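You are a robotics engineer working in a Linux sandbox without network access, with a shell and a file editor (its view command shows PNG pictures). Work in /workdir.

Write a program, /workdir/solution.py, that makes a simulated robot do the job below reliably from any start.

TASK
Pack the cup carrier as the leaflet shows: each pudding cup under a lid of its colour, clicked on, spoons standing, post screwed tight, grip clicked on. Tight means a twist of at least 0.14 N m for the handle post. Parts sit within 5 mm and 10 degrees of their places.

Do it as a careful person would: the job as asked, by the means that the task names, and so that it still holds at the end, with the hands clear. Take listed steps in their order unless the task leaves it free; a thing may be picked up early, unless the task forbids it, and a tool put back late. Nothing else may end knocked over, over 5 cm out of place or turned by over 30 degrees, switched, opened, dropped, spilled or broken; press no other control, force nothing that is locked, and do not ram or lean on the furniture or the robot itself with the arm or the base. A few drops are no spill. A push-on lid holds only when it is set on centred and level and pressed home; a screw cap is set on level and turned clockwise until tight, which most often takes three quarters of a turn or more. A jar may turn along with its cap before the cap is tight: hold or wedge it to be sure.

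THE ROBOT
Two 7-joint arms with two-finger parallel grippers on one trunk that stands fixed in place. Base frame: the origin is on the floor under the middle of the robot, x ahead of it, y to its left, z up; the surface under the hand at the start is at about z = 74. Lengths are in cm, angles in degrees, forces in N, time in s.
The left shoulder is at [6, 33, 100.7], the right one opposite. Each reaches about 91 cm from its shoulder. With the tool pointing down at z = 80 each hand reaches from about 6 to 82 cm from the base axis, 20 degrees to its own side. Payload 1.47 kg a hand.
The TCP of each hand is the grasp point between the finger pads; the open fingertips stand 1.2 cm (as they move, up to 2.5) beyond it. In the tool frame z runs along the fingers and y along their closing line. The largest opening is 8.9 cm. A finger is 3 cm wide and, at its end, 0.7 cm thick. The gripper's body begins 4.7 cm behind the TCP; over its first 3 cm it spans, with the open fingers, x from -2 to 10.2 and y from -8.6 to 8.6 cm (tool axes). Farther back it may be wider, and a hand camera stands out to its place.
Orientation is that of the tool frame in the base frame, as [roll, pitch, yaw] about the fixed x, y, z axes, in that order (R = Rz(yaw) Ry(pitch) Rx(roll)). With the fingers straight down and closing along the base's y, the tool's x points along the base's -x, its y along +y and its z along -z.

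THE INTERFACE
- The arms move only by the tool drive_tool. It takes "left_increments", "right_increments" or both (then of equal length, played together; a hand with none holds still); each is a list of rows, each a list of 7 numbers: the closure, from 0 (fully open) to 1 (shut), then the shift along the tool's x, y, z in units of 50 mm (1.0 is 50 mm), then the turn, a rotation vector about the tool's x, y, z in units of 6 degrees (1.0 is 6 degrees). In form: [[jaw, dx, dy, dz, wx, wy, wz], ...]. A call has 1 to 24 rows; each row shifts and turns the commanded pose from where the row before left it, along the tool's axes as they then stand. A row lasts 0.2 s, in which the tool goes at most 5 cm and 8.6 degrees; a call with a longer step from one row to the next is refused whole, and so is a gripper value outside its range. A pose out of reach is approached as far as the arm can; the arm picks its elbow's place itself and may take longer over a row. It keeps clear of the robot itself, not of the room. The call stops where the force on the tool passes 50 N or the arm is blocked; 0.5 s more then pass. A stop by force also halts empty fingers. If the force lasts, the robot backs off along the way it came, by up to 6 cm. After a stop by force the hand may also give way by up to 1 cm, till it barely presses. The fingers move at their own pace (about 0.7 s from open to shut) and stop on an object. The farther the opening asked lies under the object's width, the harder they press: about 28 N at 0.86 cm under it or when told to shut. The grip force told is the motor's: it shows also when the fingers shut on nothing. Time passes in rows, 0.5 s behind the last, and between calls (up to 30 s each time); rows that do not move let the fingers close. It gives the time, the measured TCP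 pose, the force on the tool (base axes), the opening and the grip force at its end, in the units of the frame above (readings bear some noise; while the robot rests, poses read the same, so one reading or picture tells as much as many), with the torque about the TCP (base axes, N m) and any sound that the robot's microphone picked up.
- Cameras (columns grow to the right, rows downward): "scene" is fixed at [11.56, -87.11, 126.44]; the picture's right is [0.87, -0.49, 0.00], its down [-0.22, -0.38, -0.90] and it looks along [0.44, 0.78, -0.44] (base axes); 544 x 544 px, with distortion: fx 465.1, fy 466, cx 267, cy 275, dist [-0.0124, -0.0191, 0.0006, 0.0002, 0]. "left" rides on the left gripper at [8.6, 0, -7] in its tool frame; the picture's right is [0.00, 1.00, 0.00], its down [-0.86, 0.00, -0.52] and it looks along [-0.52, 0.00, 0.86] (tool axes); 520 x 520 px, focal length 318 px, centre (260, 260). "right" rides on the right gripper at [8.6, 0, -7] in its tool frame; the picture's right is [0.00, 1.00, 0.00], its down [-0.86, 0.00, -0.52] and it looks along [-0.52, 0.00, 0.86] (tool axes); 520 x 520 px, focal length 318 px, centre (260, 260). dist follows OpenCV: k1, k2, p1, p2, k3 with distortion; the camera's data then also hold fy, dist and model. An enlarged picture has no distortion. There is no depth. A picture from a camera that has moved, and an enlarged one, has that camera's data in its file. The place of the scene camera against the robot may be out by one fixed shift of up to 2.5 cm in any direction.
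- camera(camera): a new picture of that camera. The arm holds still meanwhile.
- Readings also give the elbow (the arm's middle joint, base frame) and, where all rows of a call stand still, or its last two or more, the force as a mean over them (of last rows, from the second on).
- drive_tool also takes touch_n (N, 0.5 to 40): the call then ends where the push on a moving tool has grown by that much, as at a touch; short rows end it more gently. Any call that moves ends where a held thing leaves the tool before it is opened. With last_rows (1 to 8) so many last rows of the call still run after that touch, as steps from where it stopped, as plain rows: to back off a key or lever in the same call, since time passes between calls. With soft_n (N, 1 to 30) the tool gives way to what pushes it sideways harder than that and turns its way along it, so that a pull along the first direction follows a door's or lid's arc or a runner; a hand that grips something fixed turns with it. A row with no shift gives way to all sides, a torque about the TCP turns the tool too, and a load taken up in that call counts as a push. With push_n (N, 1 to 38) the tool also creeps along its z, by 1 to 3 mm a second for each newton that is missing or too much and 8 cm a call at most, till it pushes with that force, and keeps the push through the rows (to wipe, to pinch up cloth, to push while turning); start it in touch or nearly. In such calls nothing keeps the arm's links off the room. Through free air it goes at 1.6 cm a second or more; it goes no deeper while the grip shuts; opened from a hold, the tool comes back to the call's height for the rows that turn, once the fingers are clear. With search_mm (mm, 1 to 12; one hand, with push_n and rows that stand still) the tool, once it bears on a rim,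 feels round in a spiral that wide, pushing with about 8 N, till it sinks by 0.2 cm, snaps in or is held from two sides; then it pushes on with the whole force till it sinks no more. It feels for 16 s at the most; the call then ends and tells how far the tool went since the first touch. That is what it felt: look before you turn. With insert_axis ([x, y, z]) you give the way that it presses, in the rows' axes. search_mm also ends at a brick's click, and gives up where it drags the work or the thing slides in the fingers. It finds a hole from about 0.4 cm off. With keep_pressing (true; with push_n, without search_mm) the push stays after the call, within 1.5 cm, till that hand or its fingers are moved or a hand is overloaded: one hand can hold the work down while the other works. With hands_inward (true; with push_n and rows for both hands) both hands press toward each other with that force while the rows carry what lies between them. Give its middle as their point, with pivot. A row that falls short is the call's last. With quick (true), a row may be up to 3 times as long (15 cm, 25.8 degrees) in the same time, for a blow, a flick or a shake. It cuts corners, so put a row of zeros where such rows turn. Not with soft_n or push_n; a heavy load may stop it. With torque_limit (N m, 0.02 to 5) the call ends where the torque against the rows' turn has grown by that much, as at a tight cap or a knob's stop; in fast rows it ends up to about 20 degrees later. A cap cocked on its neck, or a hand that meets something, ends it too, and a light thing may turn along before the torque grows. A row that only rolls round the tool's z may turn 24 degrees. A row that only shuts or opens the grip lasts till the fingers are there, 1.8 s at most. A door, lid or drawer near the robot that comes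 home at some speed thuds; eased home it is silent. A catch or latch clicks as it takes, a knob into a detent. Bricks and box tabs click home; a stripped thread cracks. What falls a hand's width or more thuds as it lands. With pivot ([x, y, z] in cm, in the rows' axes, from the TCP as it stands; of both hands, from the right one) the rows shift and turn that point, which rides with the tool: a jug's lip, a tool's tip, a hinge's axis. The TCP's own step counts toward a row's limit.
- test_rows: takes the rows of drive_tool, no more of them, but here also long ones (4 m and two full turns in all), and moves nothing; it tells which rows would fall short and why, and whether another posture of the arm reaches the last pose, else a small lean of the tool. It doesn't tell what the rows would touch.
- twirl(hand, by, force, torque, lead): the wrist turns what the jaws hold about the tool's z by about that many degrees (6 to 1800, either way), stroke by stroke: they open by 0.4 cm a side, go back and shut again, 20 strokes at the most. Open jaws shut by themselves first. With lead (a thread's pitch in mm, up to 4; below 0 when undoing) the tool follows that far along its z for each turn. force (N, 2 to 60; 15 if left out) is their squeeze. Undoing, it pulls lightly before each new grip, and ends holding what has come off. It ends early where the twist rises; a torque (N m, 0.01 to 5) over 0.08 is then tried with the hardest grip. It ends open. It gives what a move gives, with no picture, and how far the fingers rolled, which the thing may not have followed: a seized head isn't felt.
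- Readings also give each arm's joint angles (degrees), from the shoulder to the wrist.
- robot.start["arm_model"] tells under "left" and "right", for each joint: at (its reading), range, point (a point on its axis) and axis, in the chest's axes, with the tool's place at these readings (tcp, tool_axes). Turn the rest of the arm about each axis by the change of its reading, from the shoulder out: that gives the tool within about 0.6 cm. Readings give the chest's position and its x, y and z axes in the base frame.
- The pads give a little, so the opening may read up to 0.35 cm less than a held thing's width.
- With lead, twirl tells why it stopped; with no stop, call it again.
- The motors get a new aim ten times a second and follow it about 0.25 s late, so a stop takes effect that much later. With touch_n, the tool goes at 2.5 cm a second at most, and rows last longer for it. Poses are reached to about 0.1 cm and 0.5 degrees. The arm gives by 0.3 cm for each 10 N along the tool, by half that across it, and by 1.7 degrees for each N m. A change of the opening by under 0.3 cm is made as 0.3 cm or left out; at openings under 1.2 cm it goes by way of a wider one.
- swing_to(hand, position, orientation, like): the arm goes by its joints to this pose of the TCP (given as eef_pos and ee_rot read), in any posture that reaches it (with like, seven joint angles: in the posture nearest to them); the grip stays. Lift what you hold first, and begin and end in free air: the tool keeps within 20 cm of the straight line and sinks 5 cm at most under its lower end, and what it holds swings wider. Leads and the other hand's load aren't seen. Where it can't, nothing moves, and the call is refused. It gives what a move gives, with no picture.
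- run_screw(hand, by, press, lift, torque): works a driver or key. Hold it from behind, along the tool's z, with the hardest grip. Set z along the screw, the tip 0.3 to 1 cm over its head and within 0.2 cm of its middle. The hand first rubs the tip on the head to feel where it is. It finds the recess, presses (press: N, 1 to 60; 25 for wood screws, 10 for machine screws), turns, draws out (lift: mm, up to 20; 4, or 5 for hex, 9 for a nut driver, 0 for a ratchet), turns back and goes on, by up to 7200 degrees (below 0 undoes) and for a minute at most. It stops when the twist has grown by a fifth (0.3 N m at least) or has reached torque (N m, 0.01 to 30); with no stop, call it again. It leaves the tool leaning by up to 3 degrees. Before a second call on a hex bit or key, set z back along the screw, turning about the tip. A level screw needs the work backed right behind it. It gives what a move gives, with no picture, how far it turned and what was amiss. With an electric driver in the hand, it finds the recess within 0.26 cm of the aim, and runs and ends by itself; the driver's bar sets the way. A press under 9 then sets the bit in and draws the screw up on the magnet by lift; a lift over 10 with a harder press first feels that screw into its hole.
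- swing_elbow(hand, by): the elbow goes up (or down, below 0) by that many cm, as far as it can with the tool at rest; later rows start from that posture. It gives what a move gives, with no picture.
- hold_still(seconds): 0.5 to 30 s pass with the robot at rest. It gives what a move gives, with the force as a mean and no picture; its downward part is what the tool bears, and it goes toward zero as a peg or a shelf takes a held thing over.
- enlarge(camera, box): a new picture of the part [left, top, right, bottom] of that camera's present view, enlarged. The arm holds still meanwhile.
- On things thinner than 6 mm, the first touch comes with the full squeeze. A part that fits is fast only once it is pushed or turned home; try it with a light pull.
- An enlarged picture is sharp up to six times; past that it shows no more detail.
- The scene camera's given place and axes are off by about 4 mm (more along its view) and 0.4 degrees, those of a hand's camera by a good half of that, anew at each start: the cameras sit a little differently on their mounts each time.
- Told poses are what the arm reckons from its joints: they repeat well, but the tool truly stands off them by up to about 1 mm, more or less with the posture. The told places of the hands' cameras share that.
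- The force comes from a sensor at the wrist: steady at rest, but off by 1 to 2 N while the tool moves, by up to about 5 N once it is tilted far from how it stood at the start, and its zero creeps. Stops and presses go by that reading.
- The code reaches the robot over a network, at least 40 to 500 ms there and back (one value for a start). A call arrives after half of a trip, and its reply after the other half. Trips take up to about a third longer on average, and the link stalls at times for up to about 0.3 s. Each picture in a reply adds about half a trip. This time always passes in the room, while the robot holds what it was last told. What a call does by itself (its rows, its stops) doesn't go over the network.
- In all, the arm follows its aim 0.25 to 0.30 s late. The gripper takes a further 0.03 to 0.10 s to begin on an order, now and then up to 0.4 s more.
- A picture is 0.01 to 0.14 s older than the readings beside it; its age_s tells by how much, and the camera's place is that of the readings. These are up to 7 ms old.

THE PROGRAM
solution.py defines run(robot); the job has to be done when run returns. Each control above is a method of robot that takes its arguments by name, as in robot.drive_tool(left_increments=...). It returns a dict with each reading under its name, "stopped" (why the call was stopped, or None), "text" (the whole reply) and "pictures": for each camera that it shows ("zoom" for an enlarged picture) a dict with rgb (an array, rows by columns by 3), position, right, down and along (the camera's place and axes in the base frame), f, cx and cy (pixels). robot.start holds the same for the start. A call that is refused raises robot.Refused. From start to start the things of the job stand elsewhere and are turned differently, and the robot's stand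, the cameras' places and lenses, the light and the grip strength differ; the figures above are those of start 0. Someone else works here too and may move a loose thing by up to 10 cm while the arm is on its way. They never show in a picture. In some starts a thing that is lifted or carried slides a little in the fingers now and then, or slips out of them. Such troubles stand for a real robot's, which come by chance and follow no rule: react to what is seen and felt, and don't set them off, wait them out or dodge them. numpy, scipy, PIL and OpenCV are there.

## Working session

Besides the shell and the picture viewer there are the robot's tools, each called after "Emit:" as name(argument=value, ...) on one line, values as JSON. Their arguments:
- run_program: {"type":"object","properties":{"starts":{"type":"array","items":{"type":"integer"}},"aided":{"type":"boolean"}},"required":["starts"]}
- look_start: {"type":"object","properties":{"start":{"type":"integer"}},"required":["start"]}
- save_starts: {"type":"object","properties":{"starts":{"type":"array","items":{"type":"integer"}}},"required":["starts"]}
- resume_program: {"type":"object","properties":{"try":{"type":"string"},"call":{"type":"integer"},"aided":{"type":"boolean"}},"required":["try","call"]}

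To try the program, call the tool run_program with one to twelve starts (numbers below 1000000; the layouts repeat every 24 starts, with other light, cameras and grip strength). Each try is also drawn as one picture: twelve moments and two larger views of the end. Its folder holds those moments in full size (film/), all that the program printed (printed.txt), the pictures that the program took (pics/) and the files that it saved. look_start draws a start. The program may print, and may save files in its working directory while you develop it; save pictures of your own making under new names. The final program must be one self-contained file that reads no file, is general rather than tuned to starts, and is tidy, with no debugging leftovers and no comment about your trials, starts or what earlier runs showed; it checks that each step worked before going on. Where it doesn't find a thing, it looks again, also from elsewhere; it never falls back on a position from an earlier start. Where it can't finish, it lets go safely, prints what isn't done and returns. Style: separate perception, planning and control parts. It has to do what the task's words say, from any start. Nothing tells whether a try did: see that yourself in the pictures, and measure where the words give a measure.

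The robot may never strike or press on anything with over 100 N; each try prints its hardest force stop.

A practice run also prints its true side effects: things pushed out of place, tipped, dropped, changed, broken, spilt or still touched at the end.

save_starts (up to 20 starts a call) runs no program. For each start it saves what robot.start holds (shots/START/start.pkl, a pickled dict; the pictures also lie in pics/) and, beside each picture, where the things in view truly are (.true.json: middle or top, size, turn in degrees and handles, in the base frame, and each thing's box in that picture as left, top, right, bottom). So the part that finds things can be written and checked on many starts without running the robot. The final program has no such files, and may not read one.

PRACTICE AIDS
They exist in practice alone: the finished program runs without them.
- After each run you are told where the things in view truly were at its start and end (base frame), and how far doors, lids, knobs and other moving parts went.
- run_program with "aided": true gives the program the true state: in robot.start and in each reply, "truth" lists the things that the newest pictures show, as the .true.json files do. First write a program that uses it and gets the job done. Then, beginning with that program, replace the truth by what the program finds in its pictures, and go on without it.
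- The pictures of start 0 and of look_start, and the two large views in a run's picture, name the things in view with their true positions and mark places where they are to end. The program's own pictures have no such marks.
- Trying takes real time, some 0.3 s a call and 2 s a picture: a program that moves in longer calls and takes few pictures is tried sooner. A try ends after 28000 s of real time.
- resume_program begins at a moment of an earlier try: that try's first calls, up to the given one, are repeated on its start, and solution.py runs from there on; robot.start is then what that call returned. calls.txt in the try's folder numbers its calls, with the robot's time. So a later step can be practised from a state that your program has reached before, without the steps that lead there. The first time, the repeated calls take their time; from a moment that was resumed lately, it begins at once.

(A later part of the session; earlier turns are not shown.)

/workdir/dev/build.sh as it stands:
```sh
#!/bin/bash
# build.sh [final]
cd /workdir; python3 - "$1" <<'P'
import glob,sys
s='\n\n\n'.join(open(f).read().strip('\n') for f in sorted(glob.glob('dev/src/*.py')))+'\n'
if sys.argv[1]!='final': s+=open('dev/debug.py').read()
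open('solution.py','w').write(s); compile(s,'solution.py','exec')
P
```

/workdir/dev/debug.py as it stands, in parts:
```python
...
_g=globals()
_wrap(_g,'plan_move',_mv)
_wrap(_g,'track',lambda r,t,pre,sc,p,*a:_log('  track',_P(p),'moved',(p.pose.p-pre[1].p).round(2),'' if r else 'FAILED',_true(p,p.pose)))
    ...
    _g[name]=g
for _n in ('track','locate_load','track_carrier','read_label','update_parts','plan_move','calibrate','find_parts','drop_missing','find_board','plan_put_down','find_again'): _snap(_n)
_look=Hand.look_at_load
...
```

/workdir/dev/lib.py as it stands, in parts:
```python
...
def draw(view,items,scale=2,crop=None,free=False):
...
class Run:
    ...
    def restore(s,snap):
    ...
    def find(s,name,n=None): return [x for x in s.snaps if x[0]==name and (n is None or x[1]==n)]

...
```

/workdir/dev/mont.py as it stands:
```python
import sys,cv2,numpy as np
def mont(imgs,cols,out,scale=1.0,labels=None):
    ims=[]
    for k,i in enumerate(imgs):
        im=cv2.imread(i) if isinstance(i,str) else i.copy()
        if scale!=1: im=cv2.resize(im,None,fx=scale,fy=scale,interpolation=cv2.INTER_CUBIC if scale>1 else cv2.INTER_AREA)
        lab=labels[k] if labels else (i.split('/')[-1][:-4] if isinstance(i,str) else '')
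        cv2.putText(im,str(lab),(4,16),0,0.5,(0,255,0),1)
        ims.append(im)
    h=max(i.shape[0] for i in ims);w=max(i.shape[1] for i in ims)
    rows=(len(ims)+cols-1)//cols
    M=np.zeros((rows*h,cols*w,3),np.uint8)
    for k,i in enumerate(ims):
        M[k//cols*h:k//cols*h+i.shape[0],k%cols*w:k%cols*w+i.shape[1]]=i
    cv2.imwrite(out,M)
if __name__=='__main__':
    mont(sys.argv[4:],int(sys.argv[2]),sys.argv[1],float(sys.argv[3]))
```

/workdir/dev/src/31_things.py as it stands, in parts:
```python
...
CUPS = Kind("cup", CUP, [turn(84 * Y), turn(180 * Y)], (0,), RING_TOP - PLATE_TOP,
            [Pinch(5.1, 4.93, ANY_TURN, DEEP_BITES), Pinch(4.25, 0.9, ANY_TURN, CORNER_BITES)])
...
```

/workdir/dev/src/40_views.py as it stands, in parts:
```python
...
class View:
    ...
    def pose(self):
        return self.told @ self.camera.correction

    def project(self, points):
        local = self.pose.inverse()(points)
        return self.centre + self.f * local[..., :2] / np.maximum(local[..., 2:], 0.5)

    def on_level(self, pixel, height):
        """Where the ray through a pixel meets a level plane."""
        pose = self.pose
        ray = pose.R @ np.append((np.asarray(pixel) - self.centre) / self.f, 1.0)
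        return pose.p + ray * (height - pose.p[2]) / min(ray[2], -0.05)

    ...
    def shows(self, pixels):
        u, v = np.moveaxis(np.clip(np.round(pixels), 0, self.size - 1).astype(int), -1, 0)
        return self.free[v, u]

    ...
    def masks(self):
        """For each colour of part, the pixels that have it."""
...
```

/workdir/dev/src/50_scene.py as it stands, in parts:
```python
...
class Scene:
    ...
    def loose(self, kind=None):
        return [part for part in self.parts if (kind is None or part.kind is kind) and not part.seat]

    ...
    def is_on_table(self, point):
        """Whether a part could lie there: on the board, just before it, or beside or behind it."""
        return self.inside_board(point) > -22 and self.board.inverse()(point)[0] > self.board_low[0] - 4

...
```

```bash
cd /workdir; grep -v "snap failed" runs/018_start13/log.txt | awk '$1>=150 && $1<=192' | cut -c1-190; cd dev; cat j.py; sed -i "s/^\(\s*\)side=c\[1\]/\1if c[0] in('test_rows','camera'): continue\n\1side=c[1]/" j.py; python3 j.py 018_start13 164 186 | cut -c1-200
```

```text
 151   track yellow cup[ 56.5 -10.   78.9] t0 y0 s0.98 moved [0.12 0.04 0.  ]   [err [ 0.05 -0.13 -0.03] tilt 0 yawerr 0]
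 151   label y2  [err [ 0.05 -0.13 -0.03] tilt 0 yawerr 1]
 151   finish True off [ 0.1   0.05 -0.01]
 151 PLAN brown cup[55.4  9.5 78.1] t0 y-164 s0.95 right w5.1/6.8 c0.0 h-90 l0 -> brown cup at (-4.5, -8.0) h74 l0 0s clock 275
 155   track brown cup[55.3  9.6 78.1] t0 y-164 s0.97 moved [-0.04  0.12  0.  ]   [err [-0.07  0.02 -0.03] tilt 0 yawerr 0]
 157   feel short -0.10 lateral [-0.03 -0.02] F [-0.1  0.   0.3]
 163   load shift [-0.21 -0.03  0.13] rot [-0.  -2.6 -0. ] s0.96 n96  [err [-0.04 -0.15 -0.17] tilt 0 yawerr 0]
 163   carrier [ 61.01 -18.1   75.57] y-0.0 s0.79 n160
 167   feel short 0.62 lateral [-0.04  0.01] F [-0.2  0.1  0.1]
 170   track brown cup[ 56.5 -26.   78.9] t0 y0 s0.71 moved [ 0.06  0.11 -0.  ]   [err [ 0.02  0.03 -0.02] tilt 0 yawerr -1]
 170   label y8  [err [ 0.02  0.03 -0.02] tilt 0 yawerr 6]
 174   track brown cup[ 56.5 -25.9  78.9] t0 y8 s0.88 moved [ 0.02  0.04 -0.  ]   [err [ 0.04  0.08 -0.02] tilt 0 yawerr 6]
 174   label y2  [err [ 0.04  0.08 -0.02] tilt 0 yawerr 0]
 174   finish True off [ 0.04  0.17 -0.  ]
 174 PLAN brown cup[46.4 11.8 78.1] t0 y-42 s0.96 right w5.1/6.8 c0.0 h-45 l0 -> brown cup at (4.5, 8.0) h-3 l0 0s clock 318
 177   track brown cup[46.3 11.9 78.1] t0 y-42 s1.00 moved [-0.11  0.06  0.  ]   [err [-0.12 -0.03 -0.03] tilt 0 yawerr -2]
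 179   feel short 0.06 lateral [-0.    0.03] F [-0.1 -0.1  0.3]
 184   load shift [-0.04  0.28  1.73] rot [-0.1 -3.7 -0. ] s0.88 n109  [err [-0.   -0.17  0.  ] tilt 3 yawerr -5]
 184   carrier LOST
 190   load shift [-0.04  0.07 -0.65] rot [-0.1 -2.6 -0. ] s0.76 n99  [err [ 0.01 -0.08  0.08] tilt 4 yawerr -5]
 190   carrier [ 62.27 -20.96  75.55] y-7.6 s0.88 n217
from lib import *
R=Run(sys.argv[1]); a,b=map(int,sys.argv[2:4]); np.set_printoptions(precision=0)
for n,c in enumerate(R.calls):
    if n and a<=n<=b and c[0]!='camera':
        side=c[1].get('hand') or [k for k in c[1] if 'incr' in k][0].split('_')[0]; h=R.hands[side]; h.read(c[2]); P=h.arm.posture(h.pose); hd,l=heading_and_lean(h.pose)
        print(n,side[0],h.pose.p,'h%.0f l%.0f'%(hd,l[1]),'q',np.array(c[2][side+'_joint angles']),'elb',np.array(c[2][side+'_elbow'])-P.elbow,'az%.0f roll%.0f/%.0f'%(h.arm.azimuth(h.pose),P.roll,h.roll))
165 r [ 57. -26.  85.] h74 l-2 q [  6.  15.   1. 118.   2.  45. -69.] elb [-0. -0.  0.] az7 roll69/69
166 r [ 57. -26.  84.] h74 l-3 q [  6.  17.   1. 119.   3.  44. -69.] elb [ 0. -0.  0.] az7 roll69/69
167 r [ 57. -26.  81.] h74 l-3 q [  6.  19.   1. 120.   3.  40. -70.] elb [ 0. -0.  0.] az7 roll69/70
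168 r [ 57. -26.  81.] h74 l-3 q [  6.  19.   1. 120.   3.  40. -70.] elb [ 0. -0.  0.] az7 roll69/70
169 r [ 57. -26.  84.] h74 l-3 q [  6.  16.   1. 118.   3.  45. -69.] elb [ 0. -0. -0.] az7 roll69/69
172 r [ 55. -29.  85.] h-23 l11 q [ 13.  19. -11. 112.  10.  59.  19.] elb [-0.  2.  0.] az2 roll-23/-19
173 r [ 53. -32.  85.] h-120 l24 q [ 12.   6. -18. 135.  42.  37.  81.] elb [ 0.  1. -0.] az-11 roll-87/-81
176 r [46. 12. 83.] h-45 l-0 q [48. 34.  0. 92. -0. 54. 93.] elb [ 0. -0.  0.] az48 roll-93/-93
178 r [46. 12. 83.] h-45 l-0 q [48. 34.  0. 93. -0. 53. 94.] elb [ 0. -0.  0.] az48 roll-93/-94
179 r [46. 12. 81.] h-45 l-0 q [48. 36.  0. 94. -0. 50. 94.] elb [ 0. -0.  0.] az48 roll-93/-94
180 r [46. 12. 81.] h-45 l-0 q [48. 36.  0. 94. -0. 50. 94.] elb [ 0. -0. -0.] az48 roll-93/-94
181 r [46. 12. 84.] h-45 l-0 q [48. 33.  0. 93. -0. 54. 93.] elb [ 0. -0.  0.] az48 roll-93/-93
183 r [62. -6. 85.] h-3 l-0 q [22. 36.  4. 86. -3. 58. 30.] elb [ 0. -1.  0.] az25 roll-28/-30
186 r [ 53. -18. 107.] h0 l-31 q [ 20. -17.   0. 129. -16.  40.  30.] elb [ 0.  0. -0.] az23 roll-29/-30
```

```bash
cd /workdir/dev; ./build.sh
```

```text
(no output)
```

Emit:
run_program(starts=[3,4,6,7,8,34,35,36,39,40,41,43], aided=true)

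```text
start 3: the program ran to its end; ended at 1169 s after 839 calls; force stops 0; side effects: none; picture: runs/019_start3/film.png
truly, at the start (base frame, cm): yellow pudding cup middle [54.0, 19.0, 78.1], turned -90.0 degrees; teal sundae spoon middle [75.0, 29.0, 81.1], turned -90.0 degrees; pink pudding cup middle [62.0, 10.3, 78.1], turned -114.0 degrees; teal sundae spoon middle [75.0, 24.7, 81.1], turned -90.0 degrees; brown pudding cup middle [51.9, 36.6, 76.2], turned 12.0 degrees; teal sundae spoon middle [75.0, 20.4, 81.1], turned -90.0 degrees; brown pudding cup middle [85.2, 21.7, 76.2], turned -91.0 degrees; teal sundae spoon middle [75.0, 16.1, 81.1], turned -90.0 degrees; yellow pudding cup middle [65.1, 23.0, 78.1], turned -145.0 degrees; teal sundae spoon middle [75.0, 11.8, 81.1], turned -90.0 degrees; pink pudding cup middle [52.5, 5.3, 78.1], turned -119.0 degrees; teal sundae spoon middle [75.0, 7.5, 81.1], turned -90.0 degrees; yellow cup lid middle [49.3, -3.7, 76.4], turned -92.0 degrees; pink cup lid middle [65.2, -45.6, 76.4], turned 154.0 degrees; brown cup lid middle [53.0, -43.9, 76.4], turned 125.0 degrees; brown cup lid middle [82.2, -44.7, 76.1], turned -24.0 degrees
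truly, at the end (base frame, cm): yellow pudding cup middle [61.6, 0.0, 78.9], turned -92.0 degrees; teal sundae spoon middle [75.0, 29.0, 81.1], turned -90.0 degrees; pink pudding cup middle [70.5, -16.1, 78.9], turned -88.0 degrees; teal sundae spoon middle [75.0, 24.7, 81.1], turned -90.0 degrees; brown pudding cup middle [70.5, 0.0, 78.9], turned -90.0 degrees; teal sundae spoon middle [75.0, 20.4, 81.1], turned -90.0 degrees; brown pudding cup middle [85.2, 21.7, 76.2], turned -91.0 degrees; teal sundae spoon middle [75.0, 16.1, 81.1], turned -90.0 degrees; teal sundae spoon middle [75.0, 11.8, 81.1], turned -90.0 degrees; pink pudding cup middle [61.5, -8.1, 78.9], turned -87.0 degrees; teal sundae spoon middle [75.0, 7.5, 81.1], turned -90.0 degrees; yellow cup lid middle [49.3, -3.7, 76.4], turned -92.0 degrees; pink cup lid middle [65.2, -45.6, 76.4], turned 154.0 degrees; brown cup lid middle [53.0, -43.9, 76.4], turned 124.0 degrees; brown cup lid middle [82.2, -44.7, 76.1], turned -24.0 degrees; yellow cup lid middle [51.2, -13.9, 76.4], turned 39.0 degrees
Stopped: too much went wrong. Not done: brown cup at (-4.5, -8.0); brown lid at (4.5, 8.0); yellow lid at (4.5, 0.0); pink lid at (4.5, -8.0); yellow lid at (-4.5, 8.0); pink lid at (-4.5, 0.0); brown

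start 4: the program ran to its end; ended at 2472 s after 1572 calls; force stops 0; side effects: none; picture: runs/019_start4/film.png
truly, at the start (base frame, cm): yellow pudding cup middle [64.9, 14.1, 78.1], turned 179.0 degrees; teal sundae spoon middle [70.0, 24.0, 81.1], turned -90.0 degrees; pink pudding cup middle [44.4, -2.6, 78.1], turned 102.0 degrees; teal sundae spoon middle [70.0, 19.7, 81.1], turned -90.0 degrees; brown pudding cup middle [44.2, 23.1, 78.1], turned 55.0 degrees; teal sundae spoon middle [70.0, 15.4, 81.1], turned -90.0 degrees; brown pudding cup middle [65.6, 26.9, 78.1], turned -85.0 degrees; teal sundae spoon middle [70.0, 11.1, 81.1], turned -90.0 degrees; yellow pudding cup middle [75.4, 26.2, 78.1], turned 137.0 degrees; teal sundae spoon middle [70.0, 6.8, 81.1], turned -90.0 degrees; pink pudding cup middle [46.3, -14.0, 78.1], turned -135.0 degrees; teal sundae spoon middle [70.0, 2.5, 81.1], turned -90.0 degrees; yellow cup lid middle [73.7, -39.7, 76.4], turned 141.0 degrees; pink cup lid middle [47.1, -43.2, 76.4], turned 162.0 degrees; brown cup lid middle [60.9, -43.7, 76.4], turned 178.0 degrees; brown cup lid middle [44.9, -52.1, 76.2], turned 156.0 degrees
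truly, at the end (base frame, cm): yellow pudding cup middle [56.5, -4.9, 78.9], turned -104.0 degrees; teal sundae spoon middle [61.0, -0.8, 81.9], turned -90.0 degrees; pink pudding cup middle [56.6, -12.9, 78.9], turned -89.0 degrees; teal sundae spoon middle [53.7, -9.0, 81.9], turned -90.0 degrees; brown pudding cup middle [65.6, -5.0, 78.9], turned -90.0 degrees; teal sundae spoon middle [68.3, -8.9, 81.9], turned -90.0 degrees; brown pudding cup middle [56.5, -21.1, 78.9], turned -92.0 degrees; teal sundae spoon middle [54.0, -17.0, 82.0], turned -90.0 degrees; yellow pudding cup middle [65.6, -13.0, 78.9], turned -98.0 degrees; teal sundae spoon middle [61.0, -25.2, 81.9], turned -90.0 degrees; pink pudding cup middle [65.5, -21.1, 78.9], turned -86.0 degrees; teal sundae spoon middle [68.6, -16.9, 82.0], turned -91.0 degrees; yellow cup lid middle [56.5, -4.9, 81.6], turned 146.0 degrees; pink cup lid middle [65.5, -21.1, 81.6], turned -176.0 degrees; brown cup lid middle [65.6, -5.0, 81.6], turned -153.0 degrees; brown cup lid middle [56.5, -21.1, 81.6], turned -177.0 degrees
Stopped: too much went wrong. Not done: post at (0, 0); grip at (0, 0).

start 6: the program ran to its end; ended at 792 s after 625 calls; force stops 0; side effects: cc lid0 is still touched; picture: runs/019_start6/film.png
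truly, at the start (base frame, cm): yellow pudding cup middle [64.3, 31.1, 78.1], turned -156.0 degrees; teal sundae spoon middle [75.0, 29.0, 81.1], turned -90.0 degrees; pink pudding cup middle [49.6, 2.2, 78.1], turned 64.0 degrees; teal sundae spoon middle [75.0, 24.7, 81.1], turned -90.0 degrees; brown pudding cup middle [53.1, 22.4, 78.1], turned -174.0 degrees; teal sundae spoon middle [75.0, 20.4, 81.1], turned -90.0 degrees; brown pudding cup middle [66.3, 17.2, 78.1], turned 105.0 degrees; teal sundae spoon middle [75.0, 16.1, 81.1], turned -90.0 degrees; yellow pudding cup middle [87.3, 24.2, 76.3], turned 101.0 degrees; teal sundae spoon middle [75.0, 11.8, 81.1], turned -90.0 degrees; pink pudding cup middle [57.2, 13.5, 78.1], turned 38.0 degrees; teal sundae spoon middle [75.0, 7.5, 81.1], turned -90.0 degrees; yellow cup lid middle [50.8, -17.0, 76.4], turned 62.0 degrees; pink cup lid middle [57.5, -34.9, 76.4], turned -35.0 degrees; brown cup lid middle [62.0, -44.1, 76.4], turned -164.0 degrees; brown cup lid middle [51.2, -25.8, 76.4], turned -105.0 degrees
truly, at the end (base frame, cm): yellow pudding cup middle [61.4, 0.0, 78.9], turned -87.0 degrees; teal sundae spoon middle [75.0, 29.0, 81.1], turned -90.0 degrees; pink pudding cup middle [61.5, -8.0, 78.9], turned -88.0 degrees; teal sundae spoon middle [75.0, 24.7, 81.1], turned -90.0 degrees; brown pudding cup middle [61.6, -16.0, 78.9], turned -87.0 degrees; teal sundae spoon middle [75.0, 20.4, 81.1], turned -90.0 degrees; brown pudding cup middle [70.5, 0.0, 78.9], turned -89.0 degrees; teal sundae spoon middle [75.0, 16.1, 81.1], turned -90.0 degrees; yellow pudding cup middle [70.4, -8.0, 78.9], turned -86.0 degrees; teal sundae spoon middle [75.0, 11.8, 81.1], turned -90.0 degrees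; pink pudding cup middle [70.4, -15.9, 78.9], turned -94.0 degrees; teal sundae spoon middle [75.0, 7.5, 81.1], turned -90.0 degrees; yellow cup lid middle [38.3, 45.0, 102.3], turned 62.0 degrees; pink cup lid middle [70.4, -15.9, 81.6], turned -34.0 degrees; brown cup lid middle [61.6, -16.0, 81.6], turned -149.0 degrees; brown cup lid middle [57.4, 13.3, 76.4], turned -105.0 degrees
Stopped: there is no room to put the yellow lid down. Not done: brown lid at (4.5, 8.0); yellow lid at (4.5, 0.0); yellow lid at (-4.5, 8.0); spoon at (7.29, -4.0); spoon at (0.0, -12.2); spoon at (-7
While withdrawing: there is no room to put the yellow lid down.
While withdrawing: there is no room to put the yellow lid down.

start 7: the program ran to its end; ended at 1280 s after 873 calls; force stops 0; side effects: none; picture: runs/019_start7/film.png
truly, at the start (base frame, cm): yellow pudding cup middle [59.8, 1.8, 78.1], turned 167.0 degrees; teal sundae spoon middle [70.0, 19.0, 81.1], turned -90.0 degrees; pink pudding cup middle [80.8, 20.8, 76.2], turned 87.0 degrees; teal sundae spoon middle [70.0, 14.7, 81.1], turned -90.0 degrees; brown pudding cup middle [50.7, 13.8, 78.1], turned -52.0 degrees; teal sundae spoon middle [70.0, 10.4, 81.1], turned -90.0 degrees; brown pudding cup middle [58.5, 9.0, 78.1], turned -90.0 degrees; teal sundae spoon middle [70.0, 6.1, 81.1], turned -90.0 degrees; yellow pudding cup middle [59.5, 21.0, 78.1], turned -134.0 degrees; teal sundae spoon middle [70.0, 1.8, 81.1], turned -90.0 degrees; pink pudding cup middle [45.4, 0.7, 78.1], turned 124.0 degrees; teal sundae spoon middle [70.0, -2.5, 81.1], turned -90.0 degrees; yellow cup lid middle [58.5, -36.5, 76.4], turned -90.0 degrees; pink cup lid middle [59.5, -45.4, 76.4],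 turned 93.0 degrees; brown cup lid middle [73.0, -58.6, 76.1], turned 108.0 degrees; brown cup lid middle [47.2, -46.7, 76.4], turned -114.0 degrees
truly, at the end (base frame, cm): yellow pudding cup middle [56.5, -9.9, 78.9], turned -92.0 degrees; teal sundae spoon middle [61.1, -5.8, 81.9], turned -90.0 degrees; pink pudding cup middle [65.4, -26.0, 78.9], turned -90.0 degrees; teal sundae spoon middle [53.8, -14.0, 81.9], turned -90.0 degrees; brown pudding cup middle [56.5, -25.9, 78.9], turned -92.0 degrees; teal sundae spoon middle [68.3, -14.1, 81.9], turned -90.0 degrees; brown pudding cup middle [65.5, -10.0, 78.9], turned -90.0 degrees; teal sundae spoon middle [53.6, -22.0, 81.9], turned -90.0 degrees; yellow pudding cup middle [65.4, -18.0, 78.9], turned -91.0 degrees; teal sundae spoon middle [61.0, -30.2, 81.9], turned -90.0 degrees; pink pudding cup middle [56.4, -18.1, 78.9], turned -87.0 degrees; teal sundae spoon middle [68.3, -22.0, 81.9], turned -90.0 degrees; yellow cup lid middle [65.4, -18.0, 81.6], turned -90.0 degrees; pink cup lid middle [65.4, -26.0, 81.6], turned 94.0 degrees; brown cup lid middle [56.5, -25.9, 81.6], turned 122.0 degrees; brown cup lid middle [65.5, -10.0, 81.6], turned -100.0 degrees
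The carrier is packed.

start 8: the program ran to its end; ended at 1288 s after 911 calls; force stops 0; side effects: cc spoon0 is still touched; picture: runs/019_start8/film.png
truly, at the start (base frame, cm): yellow pudding cup middle [51.9, -8.6, 78.1], turned -169.0 degrees; teal sundae spoon middle [75.0, 29.0, 81.1], turned -90.0 degrees; pink pudding cup middle [70.2, 26.9, 78.1], turned 95.0 degrees; teal sundae spoon middle [75.0, 24.7, 81.1], turned -90.0 degrees; brown pudding cup middle [54.0, 27.5, 78.1], turned -90.0 degrees; teal sundae spoon middle [75.0, 20.4, 81.1], turned -90.0 degrees; brown pudding cup middle [65.0, 19.9, 78.1], turned 85.0 degrees; teal sundae spoon middle [75.0, 16.1, 81.1], turned -90.0 degrees; yellow pudding cup middle [63.5, 27.5, 78.1], turned -90.0 degrees; teal sundae spoon middle [75.0, 11.8, 81.1], turned -90.0 degrees; pink pudding cup middle [51.9, 13.2, 78.1], turned -10.0 degrees; teal sundae spoon middle [75.0, 7.5, 81.1], turned -90.0 degrees; yellow cup lid middle [78.3, -34.4, 76.4], turned -110.0 degrees; pink cup lid middle [47.7, -36.3, 76.1], turned 84.0 degrees; brown cup lid middle [62.0, -43.0, 76.4], turned 0.0 degrees; brown cup lid middle [65.2, -31.7, 76.4], turned -172.0 degrees
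truly, at the end (base frame, cm): yellow pudding cup middle [61.6, 0.1, 78.9], turned -93.0 degrees; teal sundae spoon middle [38.4, 45.0, 98.3], turned -179.0 degrees; pink pudding cup middle [61.5, -8.0, 78.9], turned -91.0 degrees; teal sundae spoon middle [58.8, -4.0, 81.9], turned -90.0 degrees; brown pudding cup middle [61.5, -16.1, 78.9], turned -92.0 degrees; teal sundae spoon middle [73.3, -4.0, 81.9], turned -89.0 degrees; brown pudding cup middle [70.6, 0.0, 78.9], turned -91.0 degrees; teal sundae spoon middle [58.8, -12.0, 81.9], turned -90.0 degrees; yellow pudding cup middle [70.6, -8.0, 78.9], turned -94.0 degrees; teal sundae spoon middle [66.0, -20.2, 81.9], turned -65.0 degrees; pink pudding cup middle [70.6, -15.9, 78.9], turned -90.0 degrees; teal sundae spoon middle [73.4, -11.9, 81.9], turned -90.0 degrees; yellow cup lid middle [61.6, 0.1, 81.6], turned -35.0 degrees; pink cup lid middle [61.5, -8.0, 81.6], turned -172.0 degrees; brown cup lid middle [61.5, -16.1, 81.6], turned 16.0 degrees; brown cup lid middle [70.6, 0.0, 81.6], turned -97.0 degrees
Stopped: there is no room to put the spoon down. Not done: spoon at (0.0, 12.2); post at (0, 0); grip at (0, 0).
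While withdrawing: there is no room to put the spoon down.
While withdrawing: there is no room to put the spoon down.

start 34: the program ran to its end; ended at 1643 s after 897 calls; force stops 0; side effects: none; picture: runs/019_start34/film.png
truly, at the start (base frame, cm): yellow pudding cup middle [68.0, 17.1, 78.1], turned 2.0 degrees; teal sundae spoon middle [75.0, 34.0, 81.1], turned -90.0 degrees; pink pudding cup middle [49.8, 4.7, 78.1], turned 117.0 degrees; teal sundae spoon middle [75.0, 29.7, 81.1], turned -90.0 degrees; brown pudding cup middle [51.4, 23.6, 78.1], turned 45.0 degrees; teal sundae spoon middle [75.0, 25.4, 81.1], turned -90.0 degrees; brown pudding cup middle [60.6, 25.4, 78.1], turned -11.0 degrees; teal sundae spoon middle [75.0, 21.1, 81.1], turned -90.0 degrees; yellow pudding cup middle [86.2, 34.8, 76.3], turned -100.0 degrees; teal sundae spoon middle [75.0, 16.8, 81.1], turned -90.0 degrees; pink pudding cup middle [57.3, 35.3, 78.1], turned -163.0 degrees; teal sundae spoon middle [75.0, 12.5, 81.1], turned -90.0 degrees; yellow cup lid middle [52.9, -31.1, 76.4], turned 103.0 degrees; pink cup lid middle [47.8, -11.4, 76.1], turned -112.0 degrees; brown cup lid middle [62.5, -23.3, 76.4], turned 8.0 degrees; brown cup lid middle [73.3, -44.0, 76.0], turned -109.0 degrees
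truly, at the end (base frame, cm): yellow pudding cup middle [61.4, 5.0, 78.9], turned -94.0 degrees; teal sundae spoon middle [66.1, 9.2, 81.9], turned -90.0 degrees; pink pudding cup middle [61.5, -3.0, 78.9], turned -90.0 degrees; teal sundae spoon middle [58.8, 1.1, 81.9], turned -90.0 degrees; brown pudding cup middle [61.6, -11.0, 78.9], turned -87.0 degrees; teal sundae spoon middle [73.3, 1.1, 81.9], turned -90.0 degrees; brown pudding cup middle [70.4, 5.0, 78.9], turned -93.0 degrees; teal sundae spoon middle [58.8, -7.0, 81.9], turned -90.0 degrees; yellow pudding cup middle [70.6, -3.0, 78.9], turned -93.0 degrees; teal sundae spoon middle [66.0, -15.2, 81.9], turned -90.0 degrees; pink pudding cup middle [70.5, -10.9, 78.9], turned -92.0 degrees; teal sundae spoon middle [73.3, -6.9, 81.9], turned -90.0 degrees; yellow cup lid middle [61.4, 5.0, 81.6], turned 99.0 degrees; pink cup lid middle [61.5, -3.0, 81.6], turned -64.0 degrees; brown cup lid middle [61.6, -11.0, 81.6], turned 8.0 degrees; brown cup lid middle [70.4, 5.0, 81.6], turned -146.0 degrees
The carrier is packed.

start 35: the program ran to its end; ended at 1528 s after 1001 calls; force stops 0; side effects: none; picture: runs/019_start35/film.png
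truly, at the start (base frame, cm): yellow pudding cup middle [49.4, 19.5, 78.1], turned 80.0 degrees; teal sundae spoon middle [75.0, 29.0, 81.1], turned -90.0 degrees; pink pudding cup middle [51.8, -8.4, 78.1], turned 37.0 degrees; teal sundae spoon middle [75.0, 24.7, 81.1], turned -90.0 degrees; brown pudding cup middle [59.9, 37.5, 76.3], turned 0.0 degrees; teal sundae spoon middle [75.0, 20.4, 81.1], turned -90.0 degrees; brown pudding cup middle [61.1, 19.7, 78.1], turned -107.0 degrees; teal sundae spoon middle [75.0, 16.1, 81.1], turned -90.0 degrees; yellow pudding cup middle [51.7, 0.9, 78.1], turned -20.0 degrees; teal sundae spoon middle [75.0, 11.8, 81.1], turned -90.0 degrees; pink pudding cup middle [55.0, 11.9, 78.1], turned -105.0 degrees; teal sundae spoon middle [75.0, 7.5, 81.1], turned -90.0 degrees; yellow cup lid middle [79.9, -35.6, 76.4], turned -172.0 degrees; pink cup lid middle [55.0, -33.2, 76.4], turned -112.0 degrees; brown cup lid middle [65.3, -44.9, 76.4], turned 70.0 degrees; brown cup lid middle [55.2, -46.3, 76.4], turned 50.0 degrees
truly, at the end (base frame, cm): yellow pudding cup middle [70.4, -8.1, 78.9], turned -89.0 degrees; teal sundae spoon middle [65.9, -20.1, 81.9], turned -90.0 degrees; pink pudding cup middle [70.5, -16.0, 78.9], turned -91.0 degrees; teal sundae spoon middle [66.0, 3.9, 82.0], turned -90.0 degrees; brown pudding cup middle [61.5, -16.0, 78.9], turned -91.0 degrees; teal sundae spoon middle [58.6, -4.0, 81.9], turned -90.0 degrees; brown pudding cup middle [70.5, -0.1, 78.9], turned -91.0 degrees; teal sundae spoon middle [73.2, -4.0, 81.9], turned -90.0 degrees; yellow pudding cup middle [61.5, 0.0, 78.9], turned -95.0 degrees; teal sundae spoon middle [59.0, -11.9, 82.0], turned -90.0 degrees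; pink pudding cup middle [61.5, -8.0, 78.9], turned -91.0 degrees; teal sundae spoon middle [73.3, -11.9, 81.9], turned -90.0 degrees; yellow cup lid middle [70.4, -8.1, 81.6], turned 144.0 degrees; pink cup lid middle [61.5, -8.0, 81.6], turned -113.0 degrees; brown cup lid middle [70.5, -0.1, 81.6], turned 160.0 degrees; brown cup lid middle [61.5, -16.0, 81.6], turned 54.0 degrees
The carrier is packed.

start 36: the program ran to its end; ended at 1078 s after 648 calls; force stops 0; side effects: cc grip is still touched; picture: runs/019_start36/film.png
truly, at the start (base frame, cm): yellow pudding cup middle [60.3, 24.8, 78.1], turned 19.0 degrees; teal sundae spoon middle [70.0, 39.0, 81.1], turned -90.0 degrees; pink pudding cup middle [46.0, 20.7, 78.1], turned 62.0 degrees; teal sundae spoon middle [70.0, 34.7, 81.1], turned -90.0 degrees; brown pudding cup middle [49.0, 37.5, 78.1], turned -90.0 degrees; teal sundae spoon middle [70.0, 30.4, 81.1], turned -90.0 degrees; brown pudding cup middle [76.0, 46.9, 76.2], turned -5.0 degrees; teal sundae spoon middle [70.0, 26.1, 81.1], turned -90.0 degrees; yellow pudding cup middle [58.9, 40.3, 78.1], turned 134.0 degrees; teal sundae spoon middle [70.0, 21.8, 81.1], turned -90.0 degrees; pink pudding cup middle [46.2, 5.9, 78.1], turned -154.0 degrees; teal sundae spoon middle [70.0, 17.5, 81.1], turned -90.0 degrees; yellow cup lid middle [44.1, -5.2, 76.4], turned -37.0 degrees; pink cup lid middle [42.7, -27.4, 76.0], turned -167.0 degrees; brown cup lid middle [62.9, -21.9, 76.4], turned 170.0 degrees; brown cup lid middle [50.6, -36.9, 76.4], turned 96.0 degrees
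truly, at the end (base frame, cm): yellow pudding cup middle [56.6, 10.0, 78.9], turned -92.0 degrees; teal sundae spoon middle [61.0, 14.3, 81.9], turned -90.0 degrees; pink pudding cup middle [65.6, -6.0, 78.9], turned -89.0 degrees; teal sundae spoon middle [53.7, 6.0, 81.9], turned -90.0 degrees; brown pudding cup middle [56.4, -6.1, 78.9], turned -88.0 degrees; teal sundae spoon middle [68.4, 6.0, 81.9], turned -90.0 degrees; brown pudding cup middle [65.6, 10.0, 78.9], turned -90.0 degrees; teal sundae spoon middle [53.7, -2.0, 81.9], turned -90.0 degrees; yellow pudding cup middle [65.6, 1.9, 78.9], turned -91.0 degrees; teal sundae spoon middle [60.9, -10.5, 82.0], turned -90.0 degrees; pink pudding cup middle [56.5, 2.0, 78.9], turned -93.0 degrees; teal sundae spoon middle [68.3, -2.0, 81.9], turned -90.0 degrees; yellow cup lid middle [56.6, 10.0, 81.6], turned -36.0 degrees; pink cup lid middle [56.5, 2.0, 81.6], turned 147.0 degrees; brown cup lid middle [65.6, 10.0, 81.6], turned -145.0 degrees; brown cup lid middle [56.4, -6.1, 81.6], turned 98.0 degrees
Stopped: there is no room to put the grip down. Not done: grip at (0, 0).
While withdrawing: there is no room to put the grip down.
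While withdrawing: there is no room to put the grip down.

start 39: the program ran to its end; ended at 1200 s after 700 calls; force stops 0; side effects: none; picture: runs/019_start39/film.png
truly, at the start (base frame, cm): yellow pudding cup middle [66.6, 15.7, 78.1], turned -3.0 degrees; teal sundae spoon middle [75.0, 34.0, 81.1], turned -90.0 degrees; pink pudding cup middle [49.2, -14.1, 78.1], turned 83.0 degrees; teal sundae spoon middle [75.0, 29.7, 81.1], turned -90.0 degrees; brown pudding cup middle [87.5, 27.3, 76.2], turned -55.0 degrees; teal sundae spoon middle [75.0, 25.4, 81.1], turned -90.0 degrees; brown pudding cup middle [69.0, 28.3, 78.1], turned -153.0 degrees; teal sundae spoon middle [75.0, 21.1, 81.1], turned -90.0 degrees; yellow pudding cup middle [52.7, 23.8, 78.1], turned 132.0 degrees; teal sundae spoon middle [75.0, 16.8, 81.1], turned -90.0 degrees; pink pudding cup middle [49.5, 5.2, 78.1], turned 80.0 degrees; teal sundae spoon middle [75.0, 12.5, 81.1], turned -90.0 degrees; yellow cup lid middle [66.2, -21.8, 76.4], turned -6.0 degrees; pink cup lid middle [53.5, -31.9, 76.4], turned -32.0 degrees; brown cup lid middle [68.6, -39.3, 76.4], turned -135.0 degrees; brown cup lid middle [55.3, -40.7, 76.4], turned 0.0 degrees
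truly, at the end (base frame, cm): yellow pudding cup middle [61.5, 5.1, 78.9], turned -90.0 degrees; teal sundae spoon middle [66.0, 9.3, 81.9], turned -90.0 degrees; pink pudding cup middle [61.6, -3.0, 78.9], turned -89.0 degrees; teal sundae spoon middle [58.7, 1.0, 81.9], turned -90.0 degrees; brown pudding cup middle [70.4, 5.0, 78.9], turned -91.0 degrees; teal sundae spoon middle [73.3, 1.0, 81.9], turned -90.0 degrees; brown pudding cup middle [61.6, -11.1, 78.9], turned -91.0 degrees; teal sundae spoon middle [58.7, -7.0, 81.9], turned -90.0 degrees; yellow pudding cup middle [70.6, -2.9, 78.9], turned -94.0 degrees; teal sundae spoon middle [66.0, -15.2, 81.9], turned -90.0 degrees; pink pudding cup middle [70.6, -11.0, 78.9], turned -88.0 degrees; teal sundae spoon middle [73.3, -7.0, 81.9], turned -90.0 degrees; yellow cup lid middle [70.6, -2.9, 81.6], turned 10.0 degrees; pink cup lid middle [70.6, -11.0, 81.6], turned 13.0 degrees; brown cup lid middle [70.4, 5.0, 81.6], turned -60.0 degrees; brown cup lid middle [61.6, -11.1, 81.6], turned 0.0 degrees
The carrier is packed.

start 40: the program ran to its end; ended at 2384 s after 1467 calls; force stops 0; side effects: none; picture: runs/019_start40/film.png
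truly, at the start (base frame, cm): yellow pudding cup middle [58.2, 9.7, 78.1], turned 14.0 degrees; teal sundae spoon middle [70.0, 24.0, 81.1], turned -90.0 degrees; pink pudding cup middle [44.0, 21.6, 78.1], turned -31.0 degrees; teal sundae spoon middle [70.0, 19.7, 81.1], turned -90.0 degrees; brown pudding cup middle [81.5, 19.8, 76.2], turned -93.0 degrees; teal sundae spoon middle [70.0, 15.4, 81.1], turned -90.0 degrees; brown pudding cup middle [59.1, 17.3, 78.1], turned 19.0 degrees; teal sundae spoon middle [70.0, 11.1, 81.1], turned -90.0 degrees; yellow pudding cup middle [52.6, 26.6, 78.1], turned 67.0 degrees; teal sundae spoon middle [70.0, 6.8, 81.1], turned -90.0 degrees; pink pudding cup middle [49.0, 12.8, 78.1], turned 147.0 degrees; teal sundae spoon middle [70.0, 2.5, 81.1], turned -90.0 degrees; yellow cup lid middle [42.9, -32.5, 76.2], turned -114.0 degrees; pink cup lid middle [75.8, -49.0, 76.4], turned -5.0 degrees; brown cup lid middle [60.1, -51.3, 76.4], turned 154.0 degrees; brown cup lid middle [50.1, -42.3, 76.4], turned 113.0 degrees
truly, at the end (base frame, cm): yellow pudding cup middle [65.6, -13.1, 78.9], turned -90.0 degrees; teal sundae spoon middle [61.1, -0.8, 81.9], turned -90.0 degrees; pink pudding cup middle [65.5, -20.9, 78.9], turned -92.0 degrees; teal sundae spoon middle [53.7, -9.0, 81.9], turned -89.0 degrees; brown pudding cup middle [56.6, -21.1, 78.9], turned -93.0 degrees; teal sundae spoon middle [68.3, -9.0, 81.9], turned -90.0 degrees; brown pudding cup middle [65.5, -4.9, 78.9], turned -89.0 degrees; teal sundae spoon middle [53.7, -17.1, 81.9], turned -90.0 degrees; yellow pudding cup middle [56.4, -5.1, 78.9], turned -88.0 degrees; teal sundae spoon middle [61.0, -25.2, 81.9], turned -90.0 degrees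; pink pudding cup middle [56.6, -13.0, 78.9], turned -89.0 degrees; teal sundae spoon middle [68.4, -16.9, 81.9], turned -90.0 degrees; yellow cup lid middle [56.4, -5.1, 81.6], turned 3.0 degrees; pink cup lid middle [56.6, -13.0, 81.6], turned 116.0 degrees; brown cup lid middle [65.5, -4.9, 81.6], turned -176.0 degrees; brown cup lid middle [56.6, -21.1, 81.6], turned 115.0 degrees
Stopped: too much went wrong. Not done: grip at (0, 0).

start 41: the program ran to its end; ended at 1262 s after 743 calls; force stops 0; side effects: none; picture: runs/019_start41/film.png
truly, at the start (base frame, cm): yellow pudding cup middle [76.2, 44.5, 76.2], turned 152.0 degrees; teal sundae spoon middle [65.0, 39.0, 81.1], turned -90.0 degrees; pink pudding cup middle [39.7, 7.9, 78.1], turned -78.0 degrees; teal sundae spoon middle [65.0, 34.7, 81.1], turned -90.0 degrees; brown pudding cup middle [39.4, 39.9, 78.1], turned -126.0 degrees; teal sundae spoon middle [65.0, 30.4, 81.1], turned -90.0 degrees; brown pudding cup middle [42.2, 27.6, 78.1], turned -169.0 degrees; teal sundae spoon middle [65.0, 26.1, 81.1], turned -90.0 degrees; yellow pudding cup middle [55.2, 39.3, 78.1], turned -166.0 degrees; teal sundae spoon middle [65.0, 21.8, 81.1], turned -90.0 degrees; pink pudding cup middle [38.8, 18.8, 78.1], turned 178.0 degrees; teal sundae spoon middle [65.0, 17.5, 81.1], turned -90.0 degrees; yellow cup lid middle [71.3, -26.9, 76.4], turned 18.0 degrees; pink cup lid middle [42.2, -27.7, 76.4], turned 147.0 degrees; brown cup lid middle [55.3, -36.5, 76.4], turned 53.0 degrees; brown cup lid middle [40.6, -38.2, 76.0], turned 135.0 degrees
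truly, at the end (base frame, cm): yellow pudding cup middle [60.4, 2.0, 78.9], turned -88.0 degrees; teal sundae spoon middle [56.0, 14.2, 81.9], turned -90.0 degrees; pink pudding cup middle [60.5, -6.1, 78.9], turned -94.0 degrees; teal sundae spoon middle [48.7, 6.0, 81.9], turned -89.0 degrees; brown pudding cup middle [51.6, -6.0, 78.9], turned -89.0 degrees; teal sundae spoon middle [63.3, 6.0, 81.9], turned -90.0 degrees; brown pudding cup middle [60.6, 9.9, 78.9], turned -89.0 degrees; teal sundae spoon middle [48.6, -2.0, 81.9], turned -90.0 degrees; yellow pudding cup middle [51.6, 10.0, 78.9], turned -92.0 degrees; teal sundae spoon middle [56.0, -10.1, 81.9], turned -90.0 degrees; pink pudding cup middle [51.5, 1.9, 78.9], turned -92.0 degrees; yellow cup lid middle [60.4, 2.0, 81.6], turned 93.0 degrees; pink cup lid middle [60.5, -6.1, 81.6], turned 146.0 degrees; brown cup lid middle [60.6, 9.9, 81.6], turned 113.0 degrees; brown cup lid middle [51.6, -6.0, 81.6], turned -50.0 degrees; yellow cup lid middle [51.6, 10.0, 81.6], turned 15.0 degrees
The carrier is packed.

start 43: the program ran to its end; ended at 1004 s after 732 calls; force stops 0; side effects: none; picture: runs/019_start43/film.png
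truly, at the start (base frame, cm): yellow pudding cup middle [39.0, 24.0, 78.1], turned -90.0 degrees; teal sundae spoon middle [60.0, 34.0, 81.1], turned -90.0 degrees; pink pudding cup middle [70.8, 30.3, 76.3], turned -104.0 degrees; teal sundae spoon middle [60.0, 29.7, 81.1], turned -90.0 degrees; brown pudding cup middle [50.4, 15.4, 78.1], turned 31.0 degrees; teal sundae spoon middle [60.0, 25.4, 81.1], turned -90.0 degrees; brown pudding cup middle [43.4, 33.0, 78.1], turned 64.0 degrees; teal sundae spoon middle [60.0, 21.1, 81.1], turned -90.0 degrees; yellow pudding cup middle [54.3, 32.0, 78.1], turned 156.0 degrees; teal sundae spoon middle [60.0, 16.8, 81.1], turned -90.0 degrees; pink pudding cup middle [37.3, 16.0, 78.1], turned -157.0 degrees; teal sundae spoon middle [60.0, 12.5, 81.1], turned -90.0 degrees; yellow cup lid middle [67.3, -37.9, 76.1], turned -66.0 degrees; pink cup lid middle [36.0, -2.1, 76.4], turned -93.0 degrees; brown cup lid middle [57.1, -40.4, 76.4], turned 38.0 degrees; brown cup lid middle [41.0, -33.0, 76.4], turned 88.0 degrees
truly, at the end (base frame, cm): yellow pudding cup middle [46.6, 5.0, 78.9], turned -90.0 degrees; teal sundae spoon middle [51.1, 9.2, 81.9], turned -90.0 degrees; pink pudding cup middle [46.5, -3.0, 78.9], turned -88.0 degrees; teal sundae spoon middle [43.7, 1.1, 81.9], turned -90.0 degrees; brown pudding cup middle [55.6, 5.0, 78.9], turned -89.0 degrees; teal sundae spoon middle [58.4, 1.0, 81.9], turned -90.0 degrees; brown pudding cup middle [46.4, -11.0, 78.9], turned -89.0 degrees; teal sundae spoon middle [43.9, -6.7, 82.0], turned -90.0 degrees; yellow pudding cup middle [55.6, -3.1, 78.9], turned -90.0 degrees; teal sundae spoon middle [51.0, -15.2, 81.9], turned -90.0 degrees; pink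 pudding cup middle [55.5, -11.1, 78.9], turned -92.0 degrees; teal sundae spoon middle [58.4, -7.0, 81.9], turned -90.0 degrees; yellow cup lid middle [46.6, 5.0, 81.6], turned -63.0 degrees; pink cup lid middle [55.5, -11.1, 81.6], turned -94.0 degrees; brown cup lid middle [55.6, 5.0, 81.6], turned 53.0 degrees; brown cup lid middle [46.4, -11.0, 81.6], turned 88.0 degrees
The carrier is packed.
```

```bash
cd /workdir; for k in 3 4 6 7 8 34 35 36 39 40 41 43; do echo "== $k"; grep -E "PRINT|CRASH" runs/019_start$k/log.txt | sed 's/PRINT Looking again: //; s/PRINT //' | cut -c1-90 | tr '\n' '|' | cut -c1-1300; echo; done
```

```text
== 3
 149 the pink cup is not where it was.| 327 no way is seen to bring the next cup to its seat.| 377 no way is seen to bring the next cup to its seat.| 429 no way is seen to bring the next cup to its seat.| 479 no way is seen to bring the next cup to its seat.| 531 no way is seen to bring the next cup to its seat.| 581 no way is seen to bring the next cup to its seat.| 633 no way is seen to bring the next cup to its seat.| 685 no way is seen to bring the next cup to its seat.| 735 no way is seen to bring the next cup to its seat.| 787 no way is seen to bring the next cup to its seat.| 837 no way is seen to bring the next cup to its seat.| 837 Stopped: too much went wrong. Not done: brown cup at (-4.5, -8.0); brown lid at (4.5,|

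== 4
 151 the pink cup slipped from the fingers.| 457 the pink lid did not stay where it was put.| 534 the pink cup is not in its seat.| 757 the post did not stay where it was put.| 845 no way is seen to bring the next post to its seat.| 934 no way is seen to bring the next post to its seat.| 981 no way is seen to bring the next post to its seat.|1080 no way is seen to bring the next post to its seat.|1166 no way is seen to bring the next post to its seat.|1255 no way is seen to bring the next post to its seat.|1302 no way is seen to bring the next post to its seat.|1390 no way is seen to bring the next post to its seat.|1479 no way is seen to bring the next post to its seat.|1568 no way is seen to bring the next post to its seat.|1568 Stopped: too much went wrong. Not done: post at (0, 0); grip at (0, 0).|

== 6
 397 the pink lid slipped from the fingers.| 444 the pink lid slipped from the fingers.| 517 the right arm fell short.| 623 the yellow lid does not go down into its place.| 623 Stopped: there is no room to put the yellow lid down. Not done: brown lid at (4.5, 8.| 623 While withdrawing: there is no room to put the yellow lid down.| 623 While withdrawing: there is no room to put the yellow lid down.|

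== 7
 678 the grip does not go down into its place.| 792 the grip does not go down into its place.| 871 The carrier is packed.|

== 8
 483 the fingers did not get round the spoon.| 642 the spoon is not where it was.| 690 no way is seen to bring the next spoon to its seat.| 740 no way is seen to bring the next spoon to its seat.| 798 the fingers did not get round the spoon.| 909 the spoon does not go down into its place.| 909 Stopped: there is no room to put the spoon down. Not done: spoon at (0.0, 12.2); post| 909 While withdrawing: there is no room to put the spoon down.| 909 While withdrawing: there is no room to put the spoon down.|

== 34
 124 the pink cup is not where it was.| 278 the pink cup slipped from the fingers.| 580 the brown lid does not go down into its place.| 895 The carrier is packed.|

== 35
 110 the pink cup slipped from the fingers.| 315 the brown cup slipped from the fingers.| 394 the brown cup is not where it was.| 882 the grip does not go down into its place.| 999 The carrier is packed.|

== 36
 646 the grip does not go down into its place.| 646 Stopped: there is no room to put the grip down. Not done: grip at (0, 0).| 646 While withdrawing: there is no room to put the grip down.| 646 While withdrawing: there is no room to put the grip down.|

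== 39
 211 the brown cup is not where it was.| 698 The carrier is packed.|

== 40
 657 no way is seen to bring the next grip to its seat.| 705 no way is seen to bring the next grip to its seat.| 796 no way is seen to bring the next grip to its seat.| 893 no way is seen to bring the next grip to its seat.| 949 no way is seen to bring the next grip to its seat.|1044 no way is seen to bring the next grip to its seat.|1141 no way is seen to bring the next grip to its seat.|1232 no way is seen to bring the next grip to its seat.|1321 no way is seen to bring the next grip to its seat.|1418 no way is seen to bring the next grip to its seat.|1463 no way is seen to bring the next grip to its seat.|1463 Stopped: too much went wrong. Not done: grip at (0, 0).|

== 41
 271 there is no way there for the left hand.| 274 there is no way there for the left hand.| 739 The carrier is packed.|

== 43
 616 the grip does not go down into its place.| 729 The carrier is packed.|
```

```bash
cd /workdir; grep -E "SURVEY|PLAN" runs/019_start3/log.txt | cut -c1-230 | sed -n '1p;8,12p'; cd dev; python3 - <<'P'
from lib import *
R=Run('019_start3'); s=R.find('plan_move')[-1]; sc,hands,_=R.restore(s) if False else (None,None,None)
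try: a=R.restore(s)
except Exception as e: print('restore',repr(e))
sc=R.scene; print(sc.leaflet.p,sc.leaflet.yaw,sc.leaflet.tilt,sc.board_low,sc.board_high,sc.board.p)
for p in sc.loose(CUPS): print(p,p.middle,p.pose.axis)
P
```

```text
 109 SURVEY [5, 6, 6, 1, 1] seated 0 16s grip[ 72.8 -34.9  77.1] t0 y89 s0.85; brown cup[51.9 36.6 76.3] t84 y154 s0.98 LYING; brown lid[ 82.3 -44.6  76.1] t32 y0 s1.00 LYING
 271 PLAN brown cup[51.9 36.6 76.3] t84 y154 s0.98 LYING left w5.1/6.8 c0.0 h91 l12 -> stop [65. 13. 76.] t0 h-93 l-72 2s clock 420
 293 PLAN brown cup[64.9 13.4 78.1] t0 y-30 s0.98 left w5.1/6.8 c0.0 h-105 l-6 -> brown cup at (4.5, 8.0) h-75 l-6 1s clock 458
 327 PLAN none 0s
 377 SURVEY [5, 6, 6, 1, 1] seated 5 5s grip[ 72.8 -34.9  77.1] t0 y89 s0.85; brown lid[ 82.3 -44.6  76.1] t32 y0 s1.00 LYING
 377 PLAN none 0s
[ 85.47 -15.59  74.51] 0.2633310637041814 29.722715971120618 [-17.47 -39.85  -1.6 ] [15.31 39.85  0.  ] [66.03 -8.01 75.58]
```

```bash
cd /workdir/dev; python3 - <<'P'
from lib import *
R=Run('019_start3'); S=R.find('update_parts'); print([s[1] for s in S][:8])
sc,views=R.restore(S[2]); P=np.array([85.2,21.7,76.2]); ims=[]
for v in views:
    px=v.project(P)
    if v.shows(px[None])[0]:
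        u,w=px.astype(int); m=v.masks['brown']; n,l,st,c=cv2.connectedComponentsWithStats(m.astype('u1')); k=[i for i in range(1,n) if np.linalg.norm(c[i]-px)<30]
        spot=v.on_level(px,sc.board_level+2)
        print(v.n,px.round(),[(st[i,4],round(st[i,4]*((v.pose.p[2]-spot[2])/v.f)**2,1)) for i in k],sc.is_on_table(spot))
        im=draw(v,[],2,(P,50)); ims.append(im)
        mm=np.pad(m,50)[w:w+100,u:u+100]; ims.append(cv2.resize(np.dstack([mm.astype('u1')*255]*3),(200,200)))
cv2.imwrite('/tmp/a.png',np.hstack(ims[:8]))
P
```

```text
[72, 187, 367, 419, 469, 521, 571, 623]
330 [ 75. 105.] [(np.int32(1515), np.float64(24.1))] True
333 [199. 102.] [(np.int32(1331), np.float64(21.1))] True
336 [330. 103.] [(np.int32(327), np.float64(5.2)), (np.int32(926), np.float64(14.7))] True
```

View /tmp/a.png

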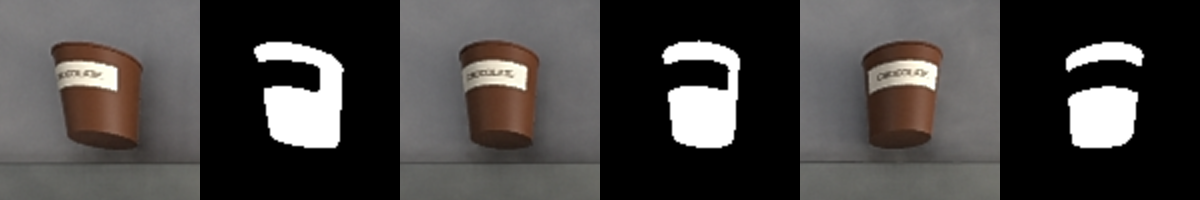

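```bash
cd /workdir/dev; sed -n '/^class View/,/^class Evidence/p' src/40_views.py | grep -n -A32 "def channel"
```

```text
61:    def channel(self, tint):
62-        """A one-channel picture in which things of this colour are bright."""
63-        if tint not in self.channels:
64-            self.channels[tint] = self.rgb @ np.float32(TINTS[tint])
65-        return self.channels[tint]
66-
67-    @cached_property
68-    def masks(self):
69-        """For each colour of part, the pixels that have it."""
70-        red, green, blue = np.moveaxis(cv2.GaussianBlur(self.rgb, (0, 0), 0.8), 2, 0)
71-        light = (red + green + blue) / 3
72-        a, b = (red - green) / light, ((red + green) / 2 - blue) / light
73-        hue, depth = np.degrees(np.arctan2(b, a)), np.hypot(a, b)
74-        masks = {"pink": (hue > -10) & (hue <= 31) & (depth > 0.17) & (light > 45),
75-                 "brown": (hue > 31) & (hue <= 55) & (depth > 0.28) & (light < 125),
76-                 "yellow": (hue > 58) & (hue <= 112) & (depth > 0.29),
77-                 "teal": (np.abs(wrap(hue - 199)) < 20) & (depth > 0.25)}
78-        return {colour: mask & self.free for colour, mask in masks.items()}
79-
80-    def sample(self, image, pixels):
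81-        pixels = pixels.astype(np.float32)
82-        return cv2.remap(image, pixels[..., 0], pixels[..., 1], cv2.INTER_LINEAR, borderMode=cv2.BORDER_REPLICATE)
83-
84-    def depth(self, things):
85-        """For each pixel, roughly how far off the nearest of these (shape, pose) pairs is."""
86-        eye = self.pose.p
87-        solids = [pose(solid) for shape, pose in things for solid in shape.solids]
88-        solids = [(np.linalg.norm(s.mean(0) - eye), s) for s in solids
89-                  if ((s - eye) @ self.pose.axis).min() > 1 and np.ptp(s, axis=0).max() < 15]
90-        image = np.full(self.raw.shape[:2], 1e3, np.float32)
91-        for distance, solid in sorted(solids, key=lambda pair: -pair[0]):
92-            self.paint(image, solid, float(distance))
93-        return cv2.erode(image, np.ones((5, 5)))
```

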